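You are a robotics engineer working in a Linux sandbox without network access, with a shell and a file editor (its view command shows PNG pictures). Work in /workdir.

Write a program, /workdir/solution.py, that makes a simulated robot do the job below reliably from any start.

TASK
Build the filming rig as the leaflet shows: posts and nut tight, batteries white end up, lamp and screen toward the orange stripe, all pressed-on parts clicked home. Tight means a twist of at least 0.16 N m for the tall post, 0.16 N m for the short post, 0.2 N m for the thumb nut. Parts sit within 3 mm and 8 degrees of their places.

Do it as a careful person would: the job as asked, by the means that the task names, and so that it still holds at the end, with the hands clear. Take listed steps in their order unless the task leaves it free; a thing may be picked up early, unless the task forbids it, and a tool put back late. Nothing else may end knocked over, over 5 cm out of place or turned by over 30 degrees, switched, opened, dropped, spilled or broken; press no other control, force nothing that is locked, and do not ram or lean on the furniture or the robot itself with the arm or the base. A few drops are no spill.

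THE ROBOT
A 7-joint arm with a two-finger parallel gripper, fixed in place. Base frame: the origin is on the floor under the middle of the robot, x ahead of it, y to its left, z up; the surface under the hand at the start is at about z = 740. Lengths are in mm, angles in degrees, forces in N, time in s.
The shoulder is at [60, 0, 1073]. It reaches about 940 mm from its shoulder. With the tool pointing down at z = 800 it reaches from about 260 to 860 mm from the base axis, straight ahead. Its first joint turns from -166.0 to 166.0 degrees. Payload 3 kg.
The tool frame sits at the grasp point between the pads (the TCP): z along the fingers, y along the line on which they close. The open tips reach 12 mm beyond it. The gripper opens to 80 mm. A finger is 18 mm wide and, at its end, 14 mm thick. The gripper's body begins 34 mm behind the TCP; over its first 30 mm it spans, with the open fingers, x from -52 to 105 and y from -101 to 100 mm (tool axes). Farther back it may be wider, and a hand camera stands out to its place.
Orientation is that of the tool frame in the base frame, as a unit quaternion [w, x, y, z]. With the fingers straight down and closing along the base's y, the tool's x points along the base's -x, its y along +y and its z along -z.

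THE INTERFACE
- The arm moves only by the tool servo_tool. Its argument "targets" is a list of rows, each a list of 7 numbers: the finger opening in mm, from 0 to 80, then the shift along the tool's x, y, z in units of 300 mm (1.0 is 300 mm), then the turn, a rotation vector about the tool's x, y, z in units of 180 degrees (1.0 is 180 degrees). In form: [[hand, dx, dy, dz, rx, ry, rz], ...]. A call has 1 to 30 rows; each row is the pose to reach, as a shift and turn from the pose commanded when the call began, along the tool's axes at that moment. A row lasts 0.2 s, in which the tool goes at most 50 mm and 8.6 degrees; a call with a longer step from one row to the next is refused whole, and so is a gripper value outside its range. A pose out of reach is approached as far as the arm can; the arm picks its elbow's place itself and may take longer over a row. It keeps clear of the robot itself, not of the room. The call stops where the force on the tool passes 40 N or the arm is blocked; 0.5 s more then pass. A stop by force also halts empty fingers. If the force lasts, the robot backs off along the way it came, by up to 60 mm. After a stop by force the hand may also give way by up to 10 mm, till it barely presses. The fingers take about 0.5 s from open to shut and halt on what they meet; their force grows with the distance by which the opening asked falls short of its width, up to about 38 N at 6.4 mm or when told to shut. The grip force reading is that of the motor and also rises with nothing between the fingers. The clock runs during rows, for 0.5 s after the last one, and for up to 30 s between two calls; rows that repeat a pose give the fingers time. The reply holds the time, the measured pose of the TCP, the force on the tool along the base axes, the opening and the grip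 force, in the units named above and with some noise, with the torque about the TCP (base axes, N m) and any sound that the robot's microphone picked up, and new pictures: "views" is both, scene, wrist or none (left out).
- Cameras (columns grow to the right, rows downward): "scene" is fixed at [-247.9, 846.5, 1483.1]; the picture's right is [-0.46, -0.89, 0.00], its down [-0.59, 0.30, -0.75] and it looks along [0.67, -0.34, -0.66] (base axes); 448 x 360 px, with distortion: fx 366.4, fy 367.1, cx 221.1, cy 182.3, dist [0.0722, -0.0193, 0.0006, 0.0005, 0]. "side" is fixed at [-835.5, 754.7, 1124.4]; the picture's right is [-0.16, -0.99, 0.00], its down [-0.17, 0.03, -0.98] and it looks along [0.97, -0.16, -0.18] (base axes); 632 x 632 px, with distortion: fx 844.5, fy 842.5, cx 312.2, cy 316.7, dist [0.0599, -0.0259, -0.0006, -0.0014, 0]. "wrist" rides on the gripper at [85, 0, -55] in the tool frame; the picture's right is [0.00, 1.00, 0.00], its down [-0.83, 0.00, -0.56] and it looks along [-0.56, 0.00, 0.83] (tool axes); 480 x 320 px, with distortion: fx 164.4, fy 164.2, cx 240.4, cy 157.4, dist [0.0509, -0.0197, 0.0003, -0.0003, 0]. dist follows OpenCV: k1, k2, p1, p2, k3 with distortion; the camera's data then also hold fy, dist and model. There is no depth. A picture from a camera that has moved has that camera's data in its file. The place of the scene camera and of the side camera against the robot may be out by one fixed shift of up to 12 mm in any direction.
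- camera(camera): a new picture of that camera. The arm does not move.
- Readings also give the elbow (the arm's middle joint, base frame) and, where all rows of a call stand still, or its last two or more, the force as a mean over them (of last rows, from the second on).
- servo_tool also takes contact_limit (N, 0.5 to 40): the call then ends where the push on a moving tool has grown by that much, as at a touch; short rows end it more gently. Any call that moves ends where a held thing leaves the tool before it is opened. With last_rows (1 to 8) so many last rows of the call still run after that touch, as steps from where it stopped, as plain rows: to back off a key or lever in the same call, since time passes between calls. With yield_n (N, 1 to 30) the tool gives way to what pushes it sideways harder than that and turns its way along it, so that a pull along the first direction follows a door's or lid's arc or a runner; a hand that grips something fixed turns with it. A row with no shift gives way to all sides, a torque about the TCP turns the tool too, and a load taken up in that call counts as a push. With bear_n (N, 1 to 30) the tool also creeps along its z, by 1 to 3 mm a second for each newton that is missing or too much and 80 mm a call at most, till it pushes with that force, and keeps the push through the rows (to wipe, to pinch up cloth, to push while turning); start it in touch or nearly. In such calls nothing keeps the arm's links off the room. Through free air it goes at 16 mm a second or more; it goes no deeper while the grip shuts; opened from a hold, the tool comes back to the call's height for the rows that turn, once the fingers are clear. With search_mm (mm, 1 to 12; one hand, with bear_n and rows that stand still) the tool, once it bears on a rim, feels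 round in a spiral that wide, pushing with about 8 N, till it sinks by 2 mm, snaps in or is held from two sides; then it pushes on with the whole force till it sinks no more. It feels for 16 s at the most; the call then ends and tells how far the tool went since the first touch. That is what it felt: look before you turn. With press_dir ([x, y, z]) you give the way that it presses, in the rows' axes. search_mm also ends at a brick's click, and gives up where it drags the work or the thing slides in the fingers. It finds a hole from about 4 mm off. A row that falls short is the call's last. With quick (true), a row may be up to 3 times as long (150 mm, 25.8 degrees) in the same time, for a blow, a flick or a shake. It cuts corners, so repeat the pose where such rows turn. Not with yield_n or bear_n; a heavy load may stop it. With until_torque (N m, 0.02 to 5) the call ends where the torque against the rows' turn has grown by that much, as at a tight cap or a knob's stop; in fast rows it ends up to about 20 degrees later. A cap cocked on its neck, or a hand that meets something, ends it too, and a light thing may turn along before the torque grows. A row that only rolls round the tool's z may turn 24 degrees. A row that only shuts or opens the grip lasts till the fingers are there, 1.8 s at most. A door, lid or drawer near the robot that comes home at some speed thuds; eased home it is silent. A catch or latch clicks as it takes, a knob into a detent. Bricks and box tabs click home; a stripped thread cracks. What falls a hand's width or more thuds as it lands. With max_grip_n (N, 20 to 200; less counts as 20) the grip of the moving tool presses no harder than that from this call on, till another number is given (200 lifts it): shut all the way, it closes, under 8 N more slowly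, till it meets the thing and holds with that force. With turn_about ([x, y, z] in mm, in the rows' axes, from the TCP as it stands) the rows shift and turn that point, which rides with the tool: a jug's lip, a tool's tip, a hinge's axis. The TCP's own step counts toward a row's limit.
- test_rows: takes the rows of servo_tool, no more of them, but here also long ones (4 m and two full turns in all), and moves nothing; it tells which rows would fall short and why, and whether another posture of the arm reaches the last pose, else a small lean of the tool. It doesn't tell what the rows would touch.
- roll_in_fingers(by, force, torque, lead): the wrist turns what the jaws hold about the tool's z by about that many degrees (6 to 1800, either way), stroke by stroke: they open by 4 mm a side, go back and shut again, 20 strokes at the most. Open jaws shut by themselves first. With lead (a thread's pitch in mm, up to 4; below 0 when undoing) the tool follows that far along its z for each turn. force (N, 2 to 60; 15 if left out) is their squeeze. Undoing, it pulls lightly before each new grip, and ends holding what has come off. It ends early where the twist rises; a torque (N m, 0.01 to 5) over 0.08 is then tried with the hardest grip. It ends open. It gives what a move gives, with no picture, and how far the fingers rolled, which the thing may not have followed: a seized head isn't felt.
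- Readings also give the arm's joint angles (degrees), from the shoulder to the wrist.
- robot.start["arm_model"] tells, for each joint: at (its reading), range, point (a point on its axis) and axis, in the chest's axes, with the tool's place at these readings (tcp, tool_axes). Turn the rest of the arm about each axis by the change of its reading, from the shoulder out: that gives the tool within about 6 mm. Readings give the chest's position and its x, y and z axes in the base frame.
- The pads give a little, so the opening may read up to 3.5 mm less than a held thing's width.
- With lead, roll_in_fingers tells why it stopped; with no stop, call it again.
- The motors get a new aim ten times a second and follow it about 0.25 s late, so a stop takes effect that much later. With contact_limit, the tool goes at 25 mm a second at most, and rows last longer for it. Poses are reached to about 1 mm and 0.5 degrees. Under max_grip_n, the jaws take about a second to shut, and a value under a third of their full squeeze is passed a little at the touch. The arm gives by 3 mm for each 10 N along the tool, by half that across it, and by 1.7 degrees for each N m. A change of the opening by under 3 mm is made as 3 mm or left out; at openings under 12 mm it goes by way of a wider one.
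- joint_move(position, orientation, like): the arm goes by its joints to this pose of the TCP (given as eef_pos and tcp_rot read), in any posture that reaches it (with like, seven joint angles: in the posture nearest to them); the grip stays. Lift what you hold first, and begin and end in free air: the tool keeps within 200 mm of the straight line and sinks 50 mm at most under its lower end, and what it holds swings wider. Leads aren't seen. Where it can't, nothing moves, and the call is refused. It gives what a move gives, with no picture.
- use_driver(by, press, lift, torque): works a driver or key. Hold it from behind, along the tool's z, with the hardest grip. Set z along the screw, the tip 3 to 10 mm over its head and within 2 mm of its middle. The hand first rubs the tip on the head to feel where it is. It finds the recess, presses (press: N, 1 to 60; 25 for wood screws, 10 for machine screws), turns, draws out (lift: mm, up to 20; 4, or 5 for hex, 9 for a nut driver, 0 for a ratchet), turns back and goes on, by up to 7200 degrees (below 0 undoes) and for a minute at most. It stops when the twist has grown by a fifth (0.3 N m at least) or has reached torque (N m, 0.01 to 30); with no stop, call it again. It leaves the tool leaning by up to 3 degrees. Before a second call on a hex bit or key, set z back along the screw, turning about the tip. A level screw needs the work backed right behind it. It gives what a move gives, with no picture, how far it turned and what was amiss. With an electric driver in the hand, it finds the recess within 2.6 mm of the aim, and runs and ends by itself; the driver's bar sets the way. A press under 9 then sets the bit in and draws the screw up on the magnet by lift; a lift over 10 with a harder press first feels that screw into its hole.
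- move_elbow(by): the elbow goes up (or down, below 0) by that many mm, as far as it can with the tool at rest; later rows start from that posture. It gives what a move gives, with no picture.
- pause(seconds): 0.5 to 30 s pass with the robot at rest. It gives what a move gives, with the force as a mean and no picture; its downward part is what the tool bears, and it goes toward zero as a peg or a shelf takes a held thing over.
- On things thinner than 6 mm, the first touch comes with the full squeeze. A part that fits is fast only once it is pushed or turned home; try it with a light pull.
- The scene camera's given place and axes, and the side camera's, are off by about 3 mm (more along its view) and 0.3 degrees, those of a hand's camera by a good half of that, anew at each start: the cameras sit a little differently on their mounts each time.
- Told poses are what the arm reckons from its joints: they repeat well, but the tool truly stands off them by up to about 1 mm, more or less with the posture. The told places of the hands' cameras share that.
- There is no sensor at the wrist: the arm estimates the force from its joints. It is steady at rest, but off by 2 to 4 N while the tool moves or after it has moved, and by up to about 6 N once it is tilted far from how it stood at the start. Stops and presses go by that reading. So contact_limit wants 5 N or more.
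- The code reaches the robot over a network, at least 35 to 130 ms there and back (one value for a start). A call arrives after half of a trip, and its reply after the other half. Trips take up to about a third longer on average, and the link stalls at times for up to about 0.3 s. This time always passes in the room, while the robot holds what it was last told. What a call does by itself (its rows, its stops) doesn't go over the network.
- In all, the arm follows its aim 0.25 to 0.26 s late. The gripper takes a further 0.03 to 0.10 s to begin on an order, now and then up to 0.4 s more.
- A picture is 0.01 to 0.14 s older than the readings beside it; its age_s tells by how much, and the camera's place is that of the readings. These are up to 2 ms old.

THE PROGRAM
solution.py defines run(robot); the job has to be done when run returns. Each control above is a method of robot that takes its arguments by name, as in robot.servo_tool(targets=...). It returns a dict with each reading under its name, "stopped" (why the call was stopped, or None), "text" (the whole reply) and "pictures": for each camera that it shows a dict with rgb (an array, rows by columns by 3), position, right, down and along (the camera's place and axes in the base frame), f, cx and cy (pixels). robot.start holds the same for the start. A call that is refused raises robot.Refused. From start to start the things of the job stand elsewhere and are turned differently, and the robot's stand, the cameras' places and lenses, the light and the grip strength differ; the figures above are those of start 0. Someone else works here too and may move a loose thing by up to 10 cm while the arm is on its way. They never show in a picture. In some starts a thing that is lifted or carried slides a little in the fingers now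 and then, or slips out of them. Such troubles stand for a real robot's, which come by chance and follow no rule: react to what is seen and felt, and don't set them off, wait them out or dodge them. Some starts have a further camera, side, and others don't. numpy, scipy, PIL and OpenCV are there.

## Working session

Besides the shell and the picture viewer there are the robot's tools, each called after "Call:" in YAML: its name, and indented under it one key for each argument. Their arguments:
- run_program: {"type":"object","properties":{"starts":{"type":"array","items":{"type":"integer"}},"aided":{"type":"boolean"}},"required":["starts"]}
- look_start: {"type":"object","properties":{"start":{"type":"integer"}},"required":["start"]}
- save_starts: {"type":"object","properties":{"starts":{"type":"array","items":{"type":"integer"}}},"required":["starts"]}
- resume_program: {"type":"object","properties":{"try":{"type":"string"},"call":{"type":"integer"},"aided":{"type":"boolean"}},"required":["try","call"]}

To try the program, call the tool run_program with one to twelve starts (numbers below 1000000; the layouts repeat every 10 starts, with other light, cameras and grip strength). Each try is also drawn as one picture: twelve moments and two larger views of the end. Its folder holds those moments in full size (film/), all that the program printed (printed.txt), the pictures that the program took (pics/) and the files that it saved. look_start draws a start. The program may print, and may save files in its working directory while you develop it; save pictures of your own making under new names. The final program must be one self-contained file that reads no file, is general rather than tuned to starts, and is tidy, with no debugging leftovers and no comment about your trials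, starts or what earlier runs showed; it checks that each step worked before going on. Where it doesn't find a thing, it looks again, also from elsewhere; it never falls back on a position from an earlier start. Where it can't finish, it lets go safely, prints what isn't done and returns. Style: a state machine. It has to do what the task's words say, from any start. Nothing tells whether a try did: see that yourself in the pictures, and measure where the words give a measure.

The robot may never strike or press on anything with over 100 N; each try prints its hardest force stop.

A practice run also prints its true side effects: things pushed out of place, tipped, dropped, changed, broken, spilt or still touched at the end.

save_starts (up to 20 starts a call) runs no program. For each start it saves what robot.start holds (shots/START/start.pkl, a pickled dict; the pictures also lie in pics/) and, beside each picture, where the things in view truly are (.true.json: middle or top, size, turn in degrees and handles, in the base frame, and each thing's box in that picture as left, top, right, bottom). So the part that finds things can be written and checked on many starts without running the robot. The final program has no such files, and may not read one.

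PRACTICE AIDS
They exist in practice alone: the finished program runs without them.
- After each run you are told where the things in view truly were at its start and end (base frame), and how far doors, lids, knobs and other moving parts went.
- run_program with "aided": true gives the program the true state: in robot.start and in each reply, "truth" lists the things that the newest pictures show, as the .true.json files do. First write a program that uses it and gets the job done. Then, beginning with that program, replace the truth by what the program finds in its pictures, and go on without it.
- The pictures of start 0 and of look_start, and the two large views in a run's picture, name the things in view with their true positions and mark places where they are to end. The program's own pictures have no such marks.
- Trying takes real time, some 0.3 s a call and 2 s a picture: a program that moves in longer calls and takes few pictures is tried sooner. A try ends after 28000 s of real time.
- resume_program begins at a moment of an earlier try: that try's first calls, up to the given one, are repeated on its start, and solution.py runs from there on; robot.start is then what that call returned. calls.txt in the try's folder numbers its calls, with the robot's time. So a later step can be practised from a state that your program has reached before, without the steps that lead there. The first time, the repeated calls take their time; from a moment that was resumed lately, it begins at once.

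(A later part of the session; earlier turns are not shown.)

```bash
cd /workdir; cat src/e_arm.py src/f_bench.py
```

```text
# ---------------------------------------------------------------- the arm

UPPER_ARM, FOREARM, WRIST_OFFSET, WRIST_TO_TCP = 326.6, 392.8, 88.0, 207.0
LEAD = 1.15  # how far the threads advance in a turn
ROLL_RANGE = (-106, 196)  # the heading, counted from the way out from the shoulder, that the last joint allows


class Trouble(Exception):
    """A step did not work."""


def attitude(tool):
    """Splits the tool's orientation into a heading and a swing (a level rotation vector) away from straight down."""
    axis = np.cross(-Z, tool[:3, 2])
    swing = unit(axis) * np.degrees(np.arctan2(np.linalg.norm(axis), -tool[2, 2]))
    return yaw_of(turn(swing, -1) @ tool[:3, :3] @ DOWN), swing


def line(start, goal, step=40.0, turn_step=8.0, count=None):
    """Poses on the straight way from start to goal."""
    spin = Rotation.from_matrix(goal[:3, :3] @ start[:3, :3].T).as_rotvec(degrees=True)
    count = count or max(1, int(np.ceil(max(distance(start, goal) / step, np.linalg.norm(spin) / turn_step))))
    return [pose(start[:3, 3] + (goal[:3, 3] - start[:3, 3]) * k / count, turn(spin, k / count) @ start[:3, :3])
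            for k in range(1, count + 1)]


def backed(tool, length):
    """The pose drawn back along the fingers."""
    return tool @ pose((0, 0, -length))


def raised(matrix, height):
    return shifted(matrix, Z * height)


class Arm:
    """Moves the robot by poses in the base frame and keeps its newest reading."""

    def __init__(self, robot):
        self.robot = robot
        self.reading = robot.start
        self.aim = self.tool
        self.opening = min(80.0, robot.start["width"])
        self.shoulder = np.array(robot.start["chest position"]) + np.array(robot.start["chest axes"])[0] * 60
        self.snaps = 0

    @property
    def tool(self):
        return tool_pose(self.reading)

    @property
    def width(self):
        return self.reading["width"]

    @property
    def force(self):
        return np.array(self.reading.get("mean force", self.reading["contact_force"]), float)

    def bearing(self, point):
        return angle_of(np.asarray(point)[:2] - self.shoulder[:2])

    def radius(self, point):
        return float(np.hypot(*(np.asarray(point)[:2] - self.shoulder[:2])))

    def roll(self, tool):
        return wrap(attitude(tool)[0] - self.bearing(tool[:3, 3]) - 45) + 45

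    def wrist(self, tool):
        flange = tool[:3, 3] - WRIST_TO_TCP * tool[:3, 2]
        home = self.shoulder - flange
        return flange + WRIST_OFFSET * unit(home - (home @ tool[:3, 2]) * tool[:3, 2])

    def spare_reach(self, tool):
        """How much farther the arm could stretch at this pose; below zero if it cannot take it."""
        stretch = np.linalg.norm(self.wrist(tool) - self.shoulder)
        roll, sideways = self.roll(tool), abs(attitude(tool)[1] @ direction(self.bearing(tool[:3, 3])))
        spare_roll = min(roll - ROLL_RANGE[0], ROLL_RANGE[1] - roll) - max(sideways - 15, 0)
        return min(UPPER_ARM + FOREARM - stretch, stretch - 270, 3 * spare_roll)

    def spare_upright(self, point):
        """How much farther the arm could stretch with the hand pointing down at this point."""
        rise = point[2] + WRIST_TO_TCP - self.shoulder[2]
        return UPPER_ARM + FOREARM - np.hypot(self.radius(point) - WRIST_OFFSET, rise)

    def sweep(self, start, goal):
        """Poses from start to goal, round the shoulder, that roll the way the last joint allows."""
        first, last = (np.r_[self.radius(t[:3, 3]), self.bearing(t[:3, 3]), t[2, 3], self.roll(t),
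                             turn(Z, -self.bearing(t[:3, 3])) @ attitude(t)[1]] for t in (start, goal))
        change = last - first
        turning = abs(change[1] + change[3]) + np.linalg.norm(change[4:]) + abs(change[1]) * np.linalg.norm(last[4:]) / 57
        count = max(1, int(np.ceil(max(distance(start, goal) / 35, turning / 7.5))))
        poses = []
        for k in range(1, count + 1):
            radius, bearing, height, roll, *swing = first + change * k / count
            position = np.r_[(self.shoulder + direction(bearing) * radius)[:2], height]
            poses.append(pose(position, turn(Z, bearing) @ turn(swing, 1) @ turn(Z, roll) @ DOWN))
        return poses

    def within_reach(self, tool):
        """The pose, drawn in toward the shoulder if the arm is too short for it."""
        excess = np.linalg.norm(self.wrist(tool) - self.shoulder) - (UPPER_ARM + FOREARM - 3)
        return shifted(tool, -direction(self.bearing(tool[:3, 3])) * max(1.1 * excess, 0))

    def call(self, name, **arguments):
        self.reading = getattr(self.robot, name)(**arguments)
        self.reading.get("heard") and log("HEARD", self.reading["heard"])  #dev
        self.snaps += any(sound in str(self.reading.get("heard")) for sound in ("snap", "click"))
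        return self.reading["stopped"]

    def follow(self, poses, opening=None, **options):
        """Goes through the poses; gives the reason if it was stopped."""
        if opening is not None:
            self.opening = float(np.clip(opening, 0, 80))
        steps = [step for start, goal in zip([self.aim, *poses], poses) for step in line(start, goal, 45, 8.3)]
        while steps:
            relative = [inverse(self.aim) @ step for step in steps[:30]]
            spins = Rotation.from_matrix([r[:3, :3] for r in relative]).as_rotvec() / np.pi
            count = next((k for k, spin in enumerate(spins) if np.linalg.norm(spin) > 0.9), len(spins))
            rows = [[self.opening, *(r[:3, 3] / 300).tolist(), *s.tolist()] for r, s in zip(relative[:count], spins)]
            stopped = self.call("servo_tool", targets=rows, **options)
            if not stopped and "out of reach" in self.reading["text"]:
                stopped = "out of reach"
            if stopped or "bear_n" in options:
                self.aim = self.tool
                return stopped
            self.aim, steps = steps[count - 1], steps[count:]
        return None

    def fly(self, poses, opening=None):
        """Goes through free air, where the measured pose also corrects the reckoned aim."""
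        stopped = self.follow([*poses, poses[-1]], opening)
        if stopped:
            raise Trouble("the arm was stopped on its way: " + stopped)
        self.aim = line(self.aim, self.tool, count=2)[0]

    def settle(self, goal):
        """Comes to a pose in free air as closely as the readings tell."""
        for _ in range(4):
            self.fly(line(self.aim, goal, 8))
            if distance(self.tool, goal) < 0.3:
                break

    def creep(self, goal, step=3.0):
        """Goes slowly to goal or until it meets something; gives the distance that is left."""
        for _ in range(4):
            before = self.tool
            stopped = self.follow(line(self.aim, goal, step), contact_limit=7)
            if not stopped or distance(before, self.tool) < 2:
                break
        return distance(self.tool, goal)

    def hold(self, rows=1, opening=None, **options):
        return self.follow([self.aim] * rows, opening, **options)

    def shut(self, force):
        self.hold(1, 0, max_grip_n=force)

    def search(self, width):
        """Bears down lightly and feels round for the way in."""
        self.hold(5, bear_n=8, search_mm=width, press_dir=(self.aim[:3, :3].T @ -Z).tolist())

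    def wind(self, degrees, force, torque):
        """One stroke of screwing down, which leaves the fingers open; tells whether the twist rose to torque."""
        stopped = self.call("roll_in_fingers", by=float(degrees), force=force, torque=torque, lead=LEAD)
        self.aim, self.opening = self.tool, min(self.width, 80)
        if "hold nothing" in str(stopped):
            raise Trouble("there was nothing to screw down")
        return "twist" in str(stopped)


# ---------------------------------------------------------------- what is known of the bench

NEAR = 25.0  # gaps wider than this do not matter


@lru_cache(None)
def hand_shape(opening):
    """The fingers, the gripper's body, the camera and the wrist, in the tool's frame."""
    half = opening / 2
    fingers = [box(width, sorted((side * half, side * (half + thickness))), height) for side in (1, -1)
               for width, thickness, height in ((18, 14, (-8, 12)), (20, 19, (-22, -8)), (21, 25, (-34, -22)))]
    body = box(42, 204, (-70, -34)), box(64, 204, (-110, -70)), box((-53, -20), 34, (-84, -44))
    camera = box((77, 109), 28, (-86, -48)), box((20, 56), 12, (-106, -79)), box((56, 78), 12, (-94, -70))
    wrist = rod(90, (-265, -108)), box((0, 72), (-72, 0), (-148, -108))
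    return Shape(*fingers, *body, *camera, *wrist, spacing=200)


WRIST = Shape(box(125, 125, (-65, 100)), spacing=200)  # the room that the joints above the hand take up


def lowest(shape, place):
    return (shape.corners @ place[2, :3]).min() + place[2, 3]


def gap_between(shape, places, other, other_place):
    """The narrowest gap between a shape at these places and another one, as far as it is under NEAR."""
    between = np.linalg.inv(places) @ other_place
    middles = between[:, :3, :3] @ other.middle + between[:, :3, 3]
    between = between[shape.gap(middles) < other.radius + NEAR]
    gap = NEAR
    for solid, points, poses in ((other, shape.tips, np.linalg.inv(between)), (shape, other.cloud, between)):
        x, y, z = inside = np.hstack(poses[:, :3, :3] @ points.T + poses[:, :3, 3:]) if len(poses) else np.zeros((3, 0))
        low, high = solid.low - gap, solid.high + gap
        near = (x > low[0]) & (x < high[0]) & (y > low[1]) & (y < high[1]) & (z > low[2]) & (z < high[2])
        gap = solid.gap(inside.T[near]).min(initial=gap)
    return gap


def depth_in(sides, points):
    """How far each point lies inside a convex outline, seen from above."""
    return -(points[:, :2] @ sides[:, :2].T + sides[:, 2]).max(1)


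class Bench:
    """The table, the room round it, and the places of the things."""
    CELL, SPAN = 6, 200

    def __init__(self, shoulder):
        self.shoulder = shoulder
        self.table = TABLE_HEIGHT
        self.places = {}
        self.bases = dict.fromkeys(IN_BLOCK, "block")  # what each thing sits in or on, if not the table
        self.missing = {name: {name: np.eye(4)} for name in LOOSE}  # each with the poses of all that it carries
        self.missing["block"].update(IN_BLOCK)
        self.last_seen = {}  # for the missing parts that may have fallen
        self.cells = (np.indices((2 * self.SPAN, 2 * self.SPAN, 1)).reshape(3, -1).T - (self.SPAN, self.SPAN, 0)) * self.CELL
        self.bare = np.zeros((2 * self.SPAN, 2 * self.SPAN), np.uint8)
        self.rim = self.walls = None

    def note(self, view):
        """Marks where the picture shows bare table. The room is taken to hold that and the way to the shoulder."""
        bare = view.table_share(self.cells + Z * self.table).reshape(self.bare.shape) > 0.7
        self.bare |= cv2.morphologyEx(bare.astype(np.uint8), cv2.MORPH_OPEN, np.ones((3, 3)))
        count, labels, sizes, _ = cv2.connectedComponentsWithStats(self.bare)
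        if count > 1:
            table = self.cells[labels.ravel() == 1 + sizes[1:, cv2.CC_STAT_AREA].argmax(), :2]
            corners = cv2.convexHull(np.float32(table))[:, 0]
            self.rim, self.walls = (ConvexHull(points).equations for points in (corners, [*corners, self.shoulder[:2]]))

    def is_bare(self, points):
        x, y = np.clip(np.rint(points[:, :2] / self.CELL).astype(int) + self.SPAN, 0, 2 * self.SPAN - 1).T
        return self.bare[x, y] > 0

    def is_open(self, points):
        """Which points lie over the part of the table that the job can be on: not behind the leaflet or far off."""
        inside = (depth_in(self.rim, points) > -10) & (np.abs(np.hypot(*(points - self.shoulder)[:, :2].T) - 640) < 400)
        if "leaflet" in self.places:
            x, y, _ = apply(inverse(self.places["leaflet"]), points).T
            inside &= (y < 0) | (np.abs(x) > SHAPES["leaflet"].high[0])
        return inside

    def surface(self, points):
        """The points, moved up or down onto the table or onto what stands there."""
        sky = points.mean(0) + 1e5 * Z
        rays = np.c_[points[:, :2], np.full(len(points), self.table)] - sky
        shares = [shape.hits(apply(inverse(place), sky), rays @ place[:3, :3]).min(1) for shape, place in self.others(["leaflet"])]
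        return sky + rays * np.min([np.ones(len(points)), *shares], axis=0)[:, None]

    def stands(self, name):
        """Whether a thing stands upright on the table or sits in its base."""
        place = self.places[name]
        return name in self.bases or (tilt_of(place) < 1 and place[2, 3] < self.table + 3)

    def group(self, name):
        """The thing and all that it carries."""
        return [name, *(member for rider, base in self.bases.items() if base == name for member in self.group(rider))]

    def root(self, name):
        return self.root(self.bases[name]) if name in self.bases else name

    def things(self, names):
        return [(SHAPES[name], self.places[name]) for name in names]

    def others(self, names):
        return self.things(name for name in self.places if name not in names)

    def put(self, name, place, base=None):
        self.forget(name)
        self.places[name] = place
        if base:
            self.bases[name] = base

    def forget(self, name):
        self.places.pop(name, None)
        self.bases.pop(name, None)

    def lose(self, name):
        back = inverse(self.places[name])
        self.missing[name] = {member: back @ self.places.pop(member) for member in self.group(name)}

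    def mislay(self, name, spot):
        self.forget(name)
        self.last_seen[name] = spot
        self.missing[name] = {name: np.eye(4)}

    def regain(self, name, place):
        self.last_seen.pop(name, None)
        self.places.update({member: place @ inside for member, inside in self.missing.pop(name).items()})

    def move(self, name, motion):
        for member in self.group(name):
            self.places[member] = motion @ self.places[member]

    def seat(self, name):
        return self.places[STEPS[name].base] @ pose(STEPS[name].seat)

    def holders(self, name):
        """The places in which other things can hold a part, each with that thing."""
        homes = {STEPS[name].base: pose(STEPS[name].seat), **({"block": IN_BLOCK[name]} if name in IN_BLOCK else {})}
        return [(base, self.places[base] @ home) for base, home in homes.items() if base in self.places]

    def gaps(self, shape, places, ignore=()):
        """The narrowest gap that a shape at these places leaves to each thing near it, and to the walls."""
        gaps = {"wall": min(depth_in(self.walls, apply(place, shape.corners)).min() for place in places)}
        middles = np.array([apply(place, shape.middle) for place in places])
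        for name, own_place in self.places.items():
            apart = np.linalg.norm(middles - apply(own_place, SHAPES[name].middle), axis=1).min()
            if name not in ignore and apart < shape.radius + SHAPES[name].radius + NEAR:
                gaps[name] = gap_between(shape, places, SHAPES[name], own_place)
        return gaps

    def hand_gaps(self, tools, opening, ignore=()):
        hand = hand_shape(round(opening))
        return {**self.gaps(hand, tools, ignore), "table": min(lowest(hand, tool) for tool in tools) - self.table}


# ---------------------------------------------------------------- moving about

CAMERA = np.array([85.0, 0, -55])  # the hand camera's place in the tool's frame
SIGHT = np.array([-0.5, 0, 0.866])  # a line of sight from it that passes clear of the fingers


class Pilot:
    """Takes the hand, and what it holds, from place to place over the things on the bench."""
    MARGIN = 16

    def __init__(self, arm, bench):
        self.arm, self.bench = arm, bench
        self.load = None  # the name of the held part and its pose in the tool's frame

    def clearance(self, tools, opening):
        gaps = self.bench.hand_gaps(tools, opening)
        gaps["wall"] += self.MARGIN
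        if self.load:
            name, held = self.load
            places = [tool @ held for tool in tools]
            gaps["load"] = min(self.bench.gaps(SHAPES[name], places).values())
            gaps["table"] = min(gaps["table"], *(lowest(SHAPES[name], place) - self.bench.table for place in places))
        gaps["wrist"] = min(self.bench.gaps(WRIST, [pose(self.arm.wrist(tool)) for tool in tools]).values()) + self.MARGIN
        return min(gaps.values())

    def route(self, goal, opening):
        """Straight up, across at the lowest clear height, and straight down."""
        arm, start = self.arm, self.arm.aim
        for height in np.arange(min(start[2, 3], goal[2, 3]), self.bench.table + 420, 15):
            first, last = (arm.within_reach(raised(tool, max(height - tool[2, 3], 0))) for tool in (start, goal))
            across = [arm.within_reach(tool) for tool in arm.sweep(first, last)]
            if all(self.clearance([tool], opening) >= self.MARGIN for tool in (first, *across)):
                return [*line(start, first, 30), first, *across, last, *line(last, goal, 20)]
        raise Trouble("no clear way was found")

    def travel(self, goal, opening=None):
        width = self.arm.width if opening is None else max(opening, self.arm.width)
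        self.arm.fly(self.route(goal, width), opening)

    def viewpoints(self, target, size, count, ignore=()):
        """Poses that show a thing of this size from different sides."""
        bearing, blockers = self.arm.bearing(target), self.bench.others(ignore)
        options = itertools.product((0, 45, -45, 85, -85, 135, 180), (0, 18, 35), (1, 1.3, 1.7, 2.3))
        chosen = {}
        for roll, lean, scale in sorted(options, key=lambda o: abs(o[0]) / 150 + o[1] / 40 + o[2]):
            tool = tool_at(target, bearing + roll, lean) @ pose(-CAMERA - SIGHT * scale * max(125, 1.2 * size))
            eye = apply(tool, CAMERA)
            if (all(abs(roll - taken) > 40 for taken in chosen) and self.arm.spare_reach(tool) > 8
                    and not any(shape.hides(*np.split(apply(inverse(place), [eye, target]), 2))[0] for shape, place in blockers)
                    and self.clearance([tool], 80) >= self.MARGIN):
                chosen[roll] = tool
                if len(chosen) == count:
                    break
        return sorted(chosen.values(), key=lambda tool: abs(self.arm.roll(tool) - self.arm.roll(self.arm.aim)))
```

```bash
cd /workdir; cat src/g_finder.py
```

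```text
# ---------------------------------------------------------------- finding things

CONVINCING, FAINT = 0.22, 0.13  # the evidence needed for a thing at a new place, and at its known place
YAW_STEPS = {"plate": 4, "leaflet": 6, "block": 10, "lamp": 10, "cradle": 10}


class Finder:
    """Keeps the bench's places true with the cameras."""

    def __init__(self, arm, bench, pilot):
        self.arm, self.bench, self.pilot = arm, bench, pilot
        self.mount = np.eye(4)
        scene = View(arm.reading, self.mount, camera="scene")
        self.tint = scene.tint
        bench.note(scene)
        self.bearing = self._bearing_of_job(scene)

    def _bearing_of_job(self, scene):
        """The way from the shoulder to the orange and wooden things that the fixed camera sees."""
        cells = self.bench.cells + Z * (self.bench.table + 10)
        pixels, visible = scene.project(cells)
        visible &= (depth_in(self.bench.rim, cells) > 0) & (np.linalg.norm(cells - self.arm.shoulder, axis=1) < 1050)
        weights = scene.at(scene.colours["orange"], pixels[visible]) + 1e-4
        return self.arm.bearing(np.average(cells[visible], axis=0, weights=weights))

    def look(self):
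        reading = {**self.arm.reading, **self.arm.robot.camera(camera="wrist")}
        view = View(reading, self.mount, self.tint)
        saw(reading, view)  #dev
        if not self.pilot.load:
            self.bench.note(view)
        return view

    def look_from(self, tools):
        views = []
        for tool in tools:
            self.pilot.travel(tool, 80)
            views.append(self.look())
        return views

    def stations(self, radius, height, sides, roll=0):
        """Poses on an arc round the shoulder, as far as they are free."""
        tools = [tool_at((*(self.arm.shoulder + direction(self.bearing + side) * radius)[:2], self.bench.table + height),
                         self.bearing + side + roll) for side in sides]
        return [tool for tool in tools if self.pilot.clearance([tool], 80) > 20]

    def overview(self, turned=0):
        return (self.look_from(self.stations(400, 340, (turned - 20, turned, turned + 20)))
                + self.look_from(self.stations(520, 340, (turned - 12, turned + 12)))
                + self.look_from(self.stations(560, 250, np.arange(30, -31, -15) + turned)))

    def far_views(self, turned=0):
        return (self.look_from(self.stations(750, 250, np.array((-30, -15, 0, 15)) + turned, 80))
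                + self.look_from(self.stations(750, 250, np.array((15, 30)) + turned, -80)))

    def survey(self):
        """Finds all things, and the camera's true mount from how the pictures agree on them."""
        self.arm.fly(self.arm.sweep(self.arm.aim, self.stations(520, 340, (0, -10, 10, -20, 20))[0]))
        views = []
        for turned in (0, 40, -40):
            views = views[-10:] + self.overview(turned)
            self.search(("plate", "leaflet"), views)
            if "plate" in self.bench.places and "leaflet" in self.bench.places:
                break
        else:
            raise Trouble("the plate and the leaflet were not found")
        plate = self.bench.places["plate"]
        self.bearing = self.arm.bearing(plate[:3, 3])
        views += self.far_views()
        round_plate = [tool_at(apply(plate, spot), self.bearing + roll, lean) for spot, roll, lean in (
            ((70, -40, 190), -70, 10), ((60, -60, 165), 0, 15), ((-60, -70, 165), -20, 25), ((-80, -40, 190), 40, 0),
            ((0, -50, 180), 95, 10), ((0, -20, 210), 165, 0))]
        close = self.look_from([self.arm.within_reach(tool) for tool in round_plate if self.pilot.clearance([tool], 80) > 20])
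        self.calibrate(["plate"], close, views)
        self.search(LOOSE, views + close)
        self.calibrate([name for name in LOOSE if name in self.bench.places and name != "leaflet"], views + close)

    def calibrate(self, names, views, others=()):
        before = self.bench.places[names[0]][2, 3]
        self.mount, places = calibrate(views, self.bench.things(names), self.bench.others(names))
        rise = places[0][2, 3] - before
        self.bench.table += rise
        for name in [name for name in self.bench.places if name not in self.bench.bases]:
            motion = places[names.index(name)] @ inverse(self.bench.places[name]) if name in names else pose(Z * rise)
            self.bench.move(name, motion)
        for view in others:
            view.mount = self.mount
        log("mount", self.mount[:3, 3].round(2), "table %.2f" % self.bench.table)  #dev

    def search(self, names, views, middle=None, radius=620):
        """Searches the pictures for those of the things that are missing, within radius of middle."""
        bench = self.bench
        if middle is None:
            middle = self.arm.shoulder + direction(self.bearing) * 680

        volume = Volume(views, bench.others(["leaflet"]), middle - radius, middle + radius, bench.table,
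                        lambda cells: bench.is_open(cells) & (np.hypot(*(cells - middle)[:, :2].T) < radius))
        for name in [name for name in names if name in bench.missing]:
            yaws = [0] if name in ROUND else range(0, 360, YAW_STEPS.get(name, 15))
            places = volume.likely_places(SHAPES[name], LEANING if name == "leaflet" else np.eye(4), yaws)
            places = (place for place in itertools.islice(places, 100) if self.has_room(name, place, 12))
            judged = [self.judge(name, place, views) for place in itertools.islice(places, 12)]
            evidence, place = max(judged, key=lambda pair: pair[0], default=(0, np.eye(4)))
            if 0 < evidence < 2 * CONVINCING:
                nudged = [self.judge(name, shifted(place, 5 * direction(side)), views) for side in range(0, 360, 90)]
                evidence, place = max([(evidence, place), *nudged], key=lambda pair: pair[0])
            log("search", name, "%.2f:" % evidence + " ".join("%.2f" % e for e, _ in judged), off(name, place))  #dev
            if evidence > CONVINCING:
                bench.regain(name, place)

    def judge(self, name, place, views, tipping=0):
        """Fits a missing thing near place; gives the evidence for it and the fitted place."""
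        things = [(SHAPES[member], place @ inside) for member, inside in self.bench.missing[name].items()]
        views = sorted(views, key=lambda view: distance(view.camera, place))[:6]
        freedom = (15, 15, tipping / 2, tipping, tipping, 0 if name in ROUND and abs(place[2, 2]) > 0.9 else 15)
        pivot = pose(apply(place, SHAPES[name].middle))
        fit = fit_things(things, views, pivot, freedom, self.bench.others([]), (7, 5, 3, 2, 1.5))
        return fit.evidence * self.has_room(name, fit.motion @ place, 4), fit.motion @ place

    def best_lie(self, name, views, middle, radius):
        """The evidence, place and base of the pose near middle that best explains the pictures of a fallen part."""
        bench, shape = self.bench, SHAPES[name]
        offsets = np.array(list(itertools.product(np.arange(-radius, radius + 1, 4.5), repeat=2)))
        spots = middle + np.c_[offsets, np.zeros(len(offsets))][np.hypot(*offsets.T) <= radius]
        spots = bench.surface(spots)
        bare = np.array([view.table_share(spots + 5 * Z) for view in views])
        spots = spots[bench.is_open(spots) & ((bare > 0.7).sum(0) < len(views) - 1)]
        found = [(0, np.eye(4), None)]
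        for rest in rests(name) if len(spots) else ():
            yaws = [0] if name in ROUND and abs(rest[2, 2]) > 0.9 else range(0, 360, 12)
            places = likely_lies(shape, [upright(yaw=yaw) @ rest for yaw in yaws], spots, views)
            places = (place for place in itertools.islice(places, 40) if self.has_room(name, place, 8))
            for place in itertools.islice(places, 4):
                level, leaning = self.judge(name, place, views), self.judge(name, place, views, 12)
                found.append((*(leaning if leaning[0] > 1.15 * level[0] + 0.03 else level), None))
        for base, home in bench.holders(name):
            for place in (raised(home, height) for height in (0, 6, 12) if np.hypot(*(home[:3, 3] - middle)[:2]) < radius + 20):
                fit = fit_things([(shape, place)], views, place, (1.5, 1.5, 4, 1, 1, 0 if name in ROUND else 3), bench.others([]))
                found.append((1.1 * fit.evidence, fit.motion @ place, base))
        log("lie", name, len(spots), " ".join("%.2f" % e for e, _, _ in found[1:]), lie_off(name, *max(found, key=lambda option: option[0])))  #dev
        return max(found, key=lambda option: option[0])

    def examine(self, name, place):
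        """Finds from near by just how a part lies that is about at place; tells whether it is there."""
        bench, middle = self.bench, apply(place, SHAPES[name].middle)
        bench.put(name, place)
        views = self.look_from(self.pilot.viewpoints(middle, SHAPES[name].radius + 70, 4, [name]))
        bench.mislay(name, middle)
        evidence, place, base = self.best_lie(name, views, middle, 25 + SHAPES[name].radius / 2)
        if evidence > CONVINCING:
            bench.regain(name, place)
            bench.put(name, place, base)
        return evidence > CONVINCING

    def seek(self, name, start):
        """Goes over the table, outward from start, until it finds a part that may lie in any way."""
        bench = self.bench
        tiles = start + np.array([(x + y % 2 / 2, y * 0.87, 0) for x in range(-6, 7) for y in range(-6, 7)]) * 210
        tiles = [tile for tile in tiles if bench.is_open(tile + 50 * np.array([X, -X, Y, -Y])).any()]
        for tile in sorted(tiles, key=lambda tile: np.linalg.norm(tile - start))[:14]:
            views = self.look_from(self.pilot.viewpoints(bench.surface(tile[None])[0] + 20 * Z, 190, 4))
            evidence, place, _ = self.best_lie(name, views, tile, 135) if len(views) > 1 else (0, None, None)
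            if evidence > FAINT and self.examine(name, place):
                break

    def has_room(self, name, place, overlap):
        """Whether the thing could stand there, given how far it may seem to overlap with others."""
        points = apply(place, SHAPES[name].cloud[::3])
        return all(shape.gap(apply(inverse(other), points)).min() > -min(overlap, 0.7 * shape.halves.min(1).max())
                   for shape, other in self.bench.others(["leaflet"]) if shape.radius > 0.55 * SHAPES[name].radius)

    def refit(self, name, views, slack=5.0):
        """Corrects the place of a thing and of all that it carries; tells whether the pictures show it there."""
        bench, group, place = self.bench, self.bench.group(name), self.bench.places[name]
        blockers = bench.others(group)
        if self.pilot.load:
            blockers.append((SHAPES[self.pilot.load[0]], views[-1].tool @ self.pilot.load[1]))
        frame, freedom = upright(*place[:3, 3]), (slack, slack, 0, 0, 0, 0 if name in ROUND and abs(place[2, 2]) > 0.9 else slack)
        if name in IN_SLOTS and name in bench.bases:
            frame, freedom = place, (slack, 0, 0, 0, 0, 0)
        reaches = (8, 5, 3, 2, 1.5) if slack > 4 else (4, 3, 2, 1.5)
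        fit = fit_things(bench.things(group), views, frame, freedom, blockers, reaches)
        log("refit", name, told(fit, bench.places[name]), off(name, fit.motion @ bench.places[name]))  #dev
        if fit.evidence > FAINT:
            bench.move(name, fit.motion)
        return fit.evidence > FAINT

    def views_of(self, name, count=2):
        shape, place = SHAPES[name], self.bench.places[name]
        target = apply(place, (*shape.middle[:2], 0.8 * shape.high[2]))
        return self.look_from(self.pilot.viewpoints(target, shape.radius, count, self.bench.group(name)))

    def locate(self, name):
        """Looks at a thing on the table from two sides, and farther round if it is not where it was."""
        views, last = self.views_of(name), self.bench.places[name][:3, 3]
        if not self.refit(name, views):
            self.bench.lose(name)
            views += self.look_from(self.pilot.viewpoints(last + 30 * Z, 200, 3))
            self.search([name], views, last, 170 + SHAPES[name].radius)
        if name in self.bench.missing and name in STEPS:
            self.bench.mislay(name, last)

    def hunt(self):
        """Looks over the whole table for what is missing."""
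        bench, turned = self.bench, np.random.default_rng().uniform(-8, 8)
        if set(bench.missing) - set(bench.last_seen):
            self.search(LOOSE, self.overview(turned) + self.far_views(turned))
        for name in [name for name in bench.missing if name in STEPS]:
            self.seek(name, bench.last_seen.get(name, self.arm.shoulder + direction(self.bearing) * 680))

    def vanished(self, view):
        """The things on the table at whose places the picture shows bare table."""
        bench, gone = self.bench, []
        for name in [name for name in bench.places if name not in bench.bases and name != "leaflet"]:
            group = bench.group(name)
            if distance(bench.places[name], view.camera) < 400:
                bare = colour_match(bench.things(group), [view], bench.others(group), "table")
                bare > 0.3 and log("bare", name, "%.2f" % bare, off(name, bench.places[name]))  #dev
                gone += [name] if bare > 0.6 else []
        return gone

    def follow_slide(self, view):
        """Corrects the held part's pose if the picture shows that it has slid in the fingers."""
        name, held = self.pilot.load
        shape, place = SHAPES[name], view.tool @ held
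        fit = fit_things([(shape, place)], [view], view.tool, (2, 0.3, 4, 0.3, 3, 0.3), reaches=(8, 5, 3, 2, 1.5))
        unmoved = fit_things([(shape, place)], [view], view.tool, (0.5, 0.3, 0.5, 0.3, 0.5, 0.3), reaches=(2, 1.5))
        log("held", name, told(fit, place, view.tool), "s0 %.2f" % unmoved.support, "w%.1f" % self.arm.width, off(name, place))  #dev
        corners = apply(place, shape.corners)
        if fit.support > max(0.4, unmoved.support + 0.15) and np.linalg.norm(apply(fit.motion, corners) - corners, axis=1).max() > 2:
            log("SLID", name, off(name, fit.motion @ place))  #dev
            self.pilot.load = name, inverse(view.tool) @ fit.motion @ place
```

```bash
cd /workdir; cat src/h_planner.py
```

```text
# ---------------------------------------------------------------- planning

HOVER = 34  # how far back from a grasp the hand takes its last look
BLOCKED = 25  # the cost of having to move a loose part out of the way first
LEANS = (0, 8, -8, 15, -15, 22, -22, 30, -30)
FAR_LEANS = (*LEANS, 38, -38, 46, -46, 54, -54)
WORK_SPOTS = [(*LAMP_STUD, 60), (*MIC_STUD, 40), (0, 30, 85)]  # where the hand must stand upright over the plate


class Kind(Enum):
    MOUNT = "mount"
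    PARK = "set aside"
    TURN = "turn upright"
    DRAG = "draw nearer"
    PUSH = "push back"


@dataclass
class Move:
    kind: Kind
    name: str
    grip: Grip
    grasp: np.ndarray  # the tool in the thing's frame
    goal: np.ndarray
    costs: Counter  # by cause; a thing in the way is named

    @property
    def cost(self):
        return self.costs.total()

    def resembles(self, other):
        return (self.kind, self.name) == (other.kind, other.name) and np.allclose(self.grasp, other.grasp, atol=0.3)


def dragged(place, handle, shift, radius):
    """The places of a thing that swings freely behind the handle it is drawn by; radius is that of its footing."""
    places, count = [], int(np.linalg.norm(shift) / 15) + 2
    for _ in range(count):
        arm, step = (apply(place, handle) - place[:3, 3]) * (1, 1, 0), shift / count
        spin = np.degrees(np.cross(arm, step)[2] / (radius ** 2 + arm @ arm))
        place = upright(*(place[:3, 3] + step + arm - turn(Z, spin) @ arm), yaw_of(place) + spin)
        places.append(place)
    return places


def sample(items, count):
    """At most count of the items, chosen at random."""
    return [items[k] for k in np.random.default_rng().permutation(len(items))[:count]]


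def turns_left(name, place):
    """How often a part that lies like this must be turned before it stands."""
    x, y, z = place[2, :3]
    direct = any(grip.across in (None, "x" if abs(y) > abs(x) else "y") for grip in TURNING_GRIPS[name])
    return 0 if z > 0.85 else 1 if z > -0.3 and direct else 2


@lru_cache(None)
def landings(name, heading=0):
    """The poses in which a part can be let go on a table at height 0, each with the rest that it then falls into.

    A round part is taken to have its line at that heading level.
    """
    shape, found = SHAPES[name], []
    for rest, spin in itertools.product(rests(name), (-heading, 180 - heading) if name in ROUND else (0,)):
        size = np.ptp(apply(rest, shape.corners), axis=0)
        steepest = 0.45 * np.degrees(np.arctan(size[:2].min() / size[2]))
        tilts = [axis * tilt for axis in (X, Y) for tilt in (-16, -8, 8, 16) if abs(tilt) < steepest]
        found += [(shape.laid(turn(tilt, 1) @ rest[:3, :3] @ turn(Z, spin)), rest) for tilt in (0 * X, *tilts)]
    return found


class Planner:
    """Chooses how to take each thing and where to put it, within reach and clear of all else."""

    def __init__(self, arm, bench):
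        self.arm, self.bench = arm, bench
        self.failed = []  # moves that ended in trouble
        self.drawn = {name: np.eye(4) for name in LOOSE}  # how far each thing has been slid, in its own frame

    def home(self, name):
        """Where a thing would stand if the robot had not slid it."""
        return self.bench.places[name] @ inverse(self.drawn[name])

    def is_loose(self, name):
        return name in STEPS and name not in self.bench.bases

    def crowding(self, gaps, margin):
        return Counter({name: max(margin + 5 - gap, 0) if gap >= margin else BLOCKED if self.is_loose(name) else np.inf
                        for name, gap in gaps.items()})

    def handling(self, name, place, grip, grasp, ignore=()):
        """The costs of having the hand at a thing: of coming to it, gripping it and rising."""
        tool = place @ grasp
        spare = self.arm.spare_reach(tool)
        if spare < 6:
            return Counter(reach=np.inf)
        approach = [backed(tool, length) for length in (0, HOVER / 2, HOVER)]
        gaps = self.bench.hand_gaps(approach + [raised(tool, 20), raised(tool, 45)], grip.opening, [name, *ignore])
        gaps["itself"] = gap_between(hand_shape(round(grip.opening)), approach, SHAPES[name], place)
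        costs = self.crowding(gaps, 1.2)
        if np.inf not in costs.values():
            costs |= self.crowding(self.bench.gaps(WRIST, [pose(self.arm.wrist(tool))]), 0)
            costs |= self.crowding(self.bench.hand_gaps([tool], grip.width, [name, *ignore]), 1.2)
        return costs + Counter(reach=(30 - spare) / 5, lean=np.linalg.norm(attitude(tool)[1]) / 6,
                               roll=abs(self.arm.roll(tool)) / 120)

    def transfers(self, kind, name, goals, leans):
        """The ways to pick up a part and bring it to one of the goals."""
        place, step = self.bench.places[name], STEPS[name]
        above = step.rest if kind is Kind.MOUNT and step.joint != "snap" else 0
        for (rank, grip), lean in itertools.product(enumerate(step.grips), leans):
            grasps = grip.grasps([lean])
            picks = [(self.handling(name, place, grip, grasp), grasp) for grasp in grasps]
            picks = sorted((pick for pick in picks if pick[0].total() < np.inf), key=lambda p: p[0].total())
            for (costs, grasp), goal in itertools.product(picks[:1] if name in ROUND else picks, goals):
                for spun in [goal @ other @ inverse(grasp) for other in grasps] if name in ROUND else [goal]:
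                    yield Move(kind, name, grip, grasp, spun,
                               costs + self.handling(name, raised(spun, above), grip, grasp) + Counter(grip=2 * rank))

    def mounts(self, name):
        seat = self.bench.seat(name)
        return self.transfers(Kind.MOUNT, name, [seat, seat @ upright(yaw=180)] if name == "cover" else [seat], LEANS)

    def free_spots(self, name, size, avoid=(), margin=0):
        """Points with bare table for size round them, and for margin more toward the points to avoid; nearest first."""
        bench, here = self.bench, self.bench.places[name][:3, 3]
        spots = np.array([(*(self.arm.shoulder + direction(self.arm.bearing(here) + side) * radius)[:2], bench.table)
                          for radius in range(480, 750, 20) for side in np.arange(-50, 50, 2.5)])
        ring = np.array([direction(angle) * (size + 12) * share for angle in range(0, 360, 30) for share in (0, 0.5, 1)])
        taken = []
        for spot in sorted(spots, key=lambda spot: np.linalg.norm(spot - here)):
            if (all(np.hypot(*np.subtract(spot, point)[:2]) > margin + size for point in avoid)
                    and all(np.linalg.norm(spot - other) > 50 for other in taken) and bench.is_bare(spot + ring).all()
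                    and self.room_at(spot, name) > size + NEAR):
                taken.append(spot)
                yield spot

    def room_at(self, spot, name):
        """How far other things than this one are from a spot on the table."""
        return min(shape.gap(apply(inverse(place), spot + np.outer((10, 60), Z))).min() for shape, place in self.bench.others([name]))

    def parkings(self, name, avoid=(), margin=0):
        """The ways to set a part down on bare table near at hand, at least margin from the points to avoid."""
        if not self.bench.stands(name):
            return self.turnings(name, avoid, margin)
        place, shape = self.bench.places[name], SHAPES[name]
        spots = self.free_spots(name, np.hypot(*np.maximum(-shape.low, shape.high)[:2]), avoid, margin)
        goals = (upright(*spot, yaw_of(place) + self.arm.bearing(spot) - self.arm.bearing(place[:3, 3])) for spot in spots)
        return self.transfers(Kind.PARK, name, [*itertools.islice((g for g in goals if distance(g, place) > 50), 2)], FAR_LEANS)

    def fallen_holds(self, name):
        """The grips and grasps, from all sides, that keep the hand above the table at a fallen part."""
        place = self.bench.places[name]
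        for grip in TURNING_GRIPS[name]:
            grasps = np.array(grip.grasps(np.arange(0, 360, 7.5)))
            slants, descents = np.abs((place @ grasps)[:, 2, 1]), -(place @ grasps)[:, 2, 2]
            for grasp, short in itertools.product(grasps[(slants < min(slants.min() + 0.02, 0.45)) & (descents > 0.25)], (0, 6, 12)):
                if lowest(hand_shape(round(grip.opening)), place @ backed(grasp, short)) > self.bench.table + 1.2:
                    lever = np.linalg.norm(grip.point - SHAPES[name].middle)
                    yield grip, backed(grasp, short), Counter(grip=short / 3 + lever / 15)

    def turnings(self, name, avoid=(), margin=0):
        """The ways to pick up a fallen part and set it down upright, or at least nearer to that."""
        place, holds, options = self.bench.places[name], list(self.fallen_holds(name)), []
        for grip, grasp, costs in sample(holds, 500):
            for landing, rest in landings(name, round(angle_of(grasp[:3, 1])) if name in ROUND else 0):
                tool = landing @ grasp
                if abs(tool[2, 1]) < 0.05 and tool[2, 2] < -0.25 and lowest(hand_shape(round(grip.opening)), tool) > 3:
                    tilt = np.degrees(np.linalg.norm(landing[2, :3] - rest[2, :3]))
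                    strain = 8 * (1 + tool[2, 2]) ** 2 + 8 * (1 + (place @ grasp)[2, 2]) ** 2
                    options.append((grip, grasp, landing, costs + Counter(turns=35 * turns_left(name, rest), tilt=tilt / 3, strain=strain)))
        picks = []
        for _, alike in itertools.groupby(sorted(options, key=lambda o: o[3].total()), lambda o: o[3]["turns"]):
            picks += [(grip, grasp, landing, costs + self.handling(name, place, grip, grasp))
                      for grip, grasp, landing, costs in sample(list(alike), 200)]
        spots = itertools.islice(self.free_spots(name, SHAPES[name].radius, avoid, margin), 25)
        spots = sorted(spots, key=lambda spot: max(self.arm.radius(spot) - 580, 0) / 3 - min(self.room_at(spot, name), 140))[:3]
        for grip, grasp, landing, costs in sorted(picks, key=lambda o: o[3].total())[:6]:
            for spot, yaw in itertools.product(spots, range(0, 360, 30)) if costs.total() < np.inf else ():
                goal = upright(*spot, yaw) @ shifted(landing, -apply(landing, SHAPES[name].middle) * (1, 1, 0))
                yield Move(Kind.TURN, name, grip, grasp, goal, costs + self.handling(name, goal, grip, grasp))

    def fallen_mounts(self, name):
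        """The ways to bring a fallen part that cannot stand on the table straight to its seat."""
        place, seat = self.bench.places[name], self.bench.seat(name)
        for (grip, grasp, costs), goal in itertools.product(self.fallen_holds(name), (seat, seat @ upright(yaw=180))):
            if (goal @ grasp)[2, 2] < -0.25 and (name == "filter" or goal is seat):
                yield Move(Kind.MOUNT, name, grip, grasp, goal,
                           costs + self.handling(name, place, grip, grasp) + self.handling(name, goal, grip, grasp))

    def spare_reach(self, name, place):
        """How well the work on a thing, or on what it carries, would lie within reach if it stood at place."""
        if name == "plate":
            return min(map(self.arm.spare_upright, apply(place, WORK_SPOTS)))
        if name == "block":
            return min(self.spare_reach(item, place @ IN_BLOCK[item]) for item in self.bench.group(name)[1:])
        return self.arm.spare_upright(apply(place, STEPS[name].grips[0].point))

    def handles(self, name):
        """The grips to draw a thing by, each with the part that it takes; and the radius of the thing's footing."""
        if name == "plate":
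            return [(post, STEPS[post].grips[0]) if self.bench.bases.get(post) == name else (name, grip)
                    for post, grip in STUD_GRIPS.items()], 130
        if name == "block":
            return [(item, STEPS[item].grips[0]) for item in self.bench.group(name)[1:] if item not in IN_SLOTS], 75
        return [(name, grip) for grip in NEAR_GRIPS.get(name, ())], 1e3

    def drags(self, name):
        """The ways to draw a thing over the table till it lies within reach."""
        bench, place, group = self.bench, self.bench.places[name], self.bench.group(name)
        handles, footing = self.handles(name)
        lack = 26 - self.spare_reach(name, place)
        for part, grip in handles:
            holds = [(self.handling(part, bench.places[part], grip, grasp), bench.places[part] @ grasp)
                     for grasp in grip.grasps(FAR_LEANS if part == name else LEANS)]
            holds = sorted((hold for hold in holds if hold[0].total() < np.inf), key=lambda h: h[0].total())
            for (costs, tool), side in itertools.product(holds[:3], range(-60, 61, 10)):
                handle, heading = apply(inverse(place), tool[:3, 3]), direction(self.arm.bearing(tool[:3, 3]) + 180 + side)
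                ways = [(dragged(place, handle, heading * length, footing), length) for length in range(15, 230, 10)]
                way, length = min(ways, key=lambda pair: self.shortfall(name, pair[0][-1]) + pair[1] / 30)
                if self.shortfall(name, way[-1]) < 0.7 * lack:
                    tools = line(tool, shifted(tool, heading * length), 20)
                    yield Move(Kind.DRAG, name, grip, inverse(place) @ tool, shifted(place, heading * length),
                               costs + self.crowding(bench.hand_gaps(tools, grip.opening, group), 2.5)
                               + self.crowding(bench.gaps(SHAPES[name], way[1:], group), 5)
                               + Counter(way=(length / 30) ** 2, lack=self.shortfall(name, way[-1]),
                                         spin=abs(wrap(yaw_of(way[-1]) - yaw_of(place))) / 1.5))

    def shortfall(self, name, place):
        astray = distance(place, self.home(name)) - 44 if name == "plate" else 0
        return max(26 - self.spare_reach(name, place), 0) + max(astray, 0) / 2

    def pushes(self):
        place, home = self.bench.places["block"], self.home("block")
        way = line(place, home, 20)
        for grip in PUSH_GRIPS:
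            for grasp in (tool_at(grip.point, heading, lean) for heading, lean in ((90, 0), (90, 15), (90, 30), (270, 0), (270, -20))):
                yield Move(Kind.PUSH, "block", grip, grasp, home,
                           self.handling("block", place, grip, grasp) + self.handling("block", home, grip, grasp)
                           + self.crowding(self.bench.hand_gaps([at @ grasp for at in way], grip.opening, ["block"]), 2.5))

    def best(self, moves, depth=2):
        """The cheapest of the moves, or the move that clears its way; None if there is none."""
        moves = sorted((move for move in moves if move.cost < np.inf),
                       key=lambda move: move.cost + 6 * sum(move.resembles(other) for other in self.failed))
        for move in moves[:4]:
            blockers = [name for name, cost in move.costs.items() if cost >= BLOCKED and name in self.bench.places]
            if not blockers:
                return move
            place = self.bench.places[move.name]
            way = [place] if move.kind not in (Kind.DRAG, Kind.PUSH) else line(place, move.goal, 20)
            avoid = [at[:3, 3] for at in (place, move.goal, *way)]
            clearing = depth and self.best(self.parkings(blockers[0], avoid, SHAPES[move.name].radius + 50), depth - 1)
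            if clearing:
                return clearing
        return None

    def toward_mounting(self, name):
        """The next move that brings the part nearer to its place on the rig."""
        for carrier in {"plate", self.bench.root(name)} - {name}:
            if self.spare_reach(carrier, self.bench.places[carrier]) < 13:
                move = self.best(self.drags(carrier))
                if move:
                    return move
        if not self.bench.stands(name):
            return self.best(self.fallen_mounts(name) if name in IN_SLOTS else self.turnings(name))
        move = self.best(self.mounts(name))
        if move and move.kind is Kind.MOUNT:
            for other in self.hemmed_in(move):
                return self.best(self.parkings(other, [move.goal[:3, 3]], 150)) or move
        if not move and self.is_loose(name):
            move = self.best(self.parkings(name)) or self.best(self.drags(name))
        return move

    def can_take(self, name):
        return any(self.handling(name, self.bench.places[name], grip, grasp).total() < np.inf
                   for grip in STEPS[name].grips for grasp in grip.grasps(LEANS))

    def hemmed_in(self, move):
        """The loose parts that can be taken now, but no longer once the move is made."""
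        future = Planner(self.arm, copy.copy(self.bench))
        future.bench.places = {**self.bench.places, move.name: move.goal}
        future.bench.bases = {**self.bench.bases, move.name: STEPS[move.name].base}
        return [name for name, place in future.bench.places.items() if future.is_loose(name)
                and distance(place, move.goal) < 220 and not future.can_take(name) and self.can_take(name)]

    def screwing_arc(self, name):
        """The heading at which to begin a stroke, and how far the hand can turn from there."""
        grip = STEPS[name].grips[0]
        point, rolls = apply(self.bench.seat(name), grip.point), np.arange(ROLL_RANGE[1], ROLL_RANGE[0], -3)
        headings = self.arm.bearing(point) + rolls
        free = [min(self.bench.hand_gaps([tool_at(point, heading)], grip.opening, [name]).values()) > 2.5
                for heading in headings]
        runs = [[heading for heading, _ in run] for clear, run in itertools.groupby(zip(headings, free), lambda p: p[1]) if clear]
        run = max(runs, key=len, default=[0])
        if run[0] - run[-1] < 18:
            raise Trouble(f"there is no room to turn the {name}")
        spare = max(run[0] - run[-1] - 150, 0) / 2
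        return run[0] - spare, run[0] - run[-1] - 2 * spare
```

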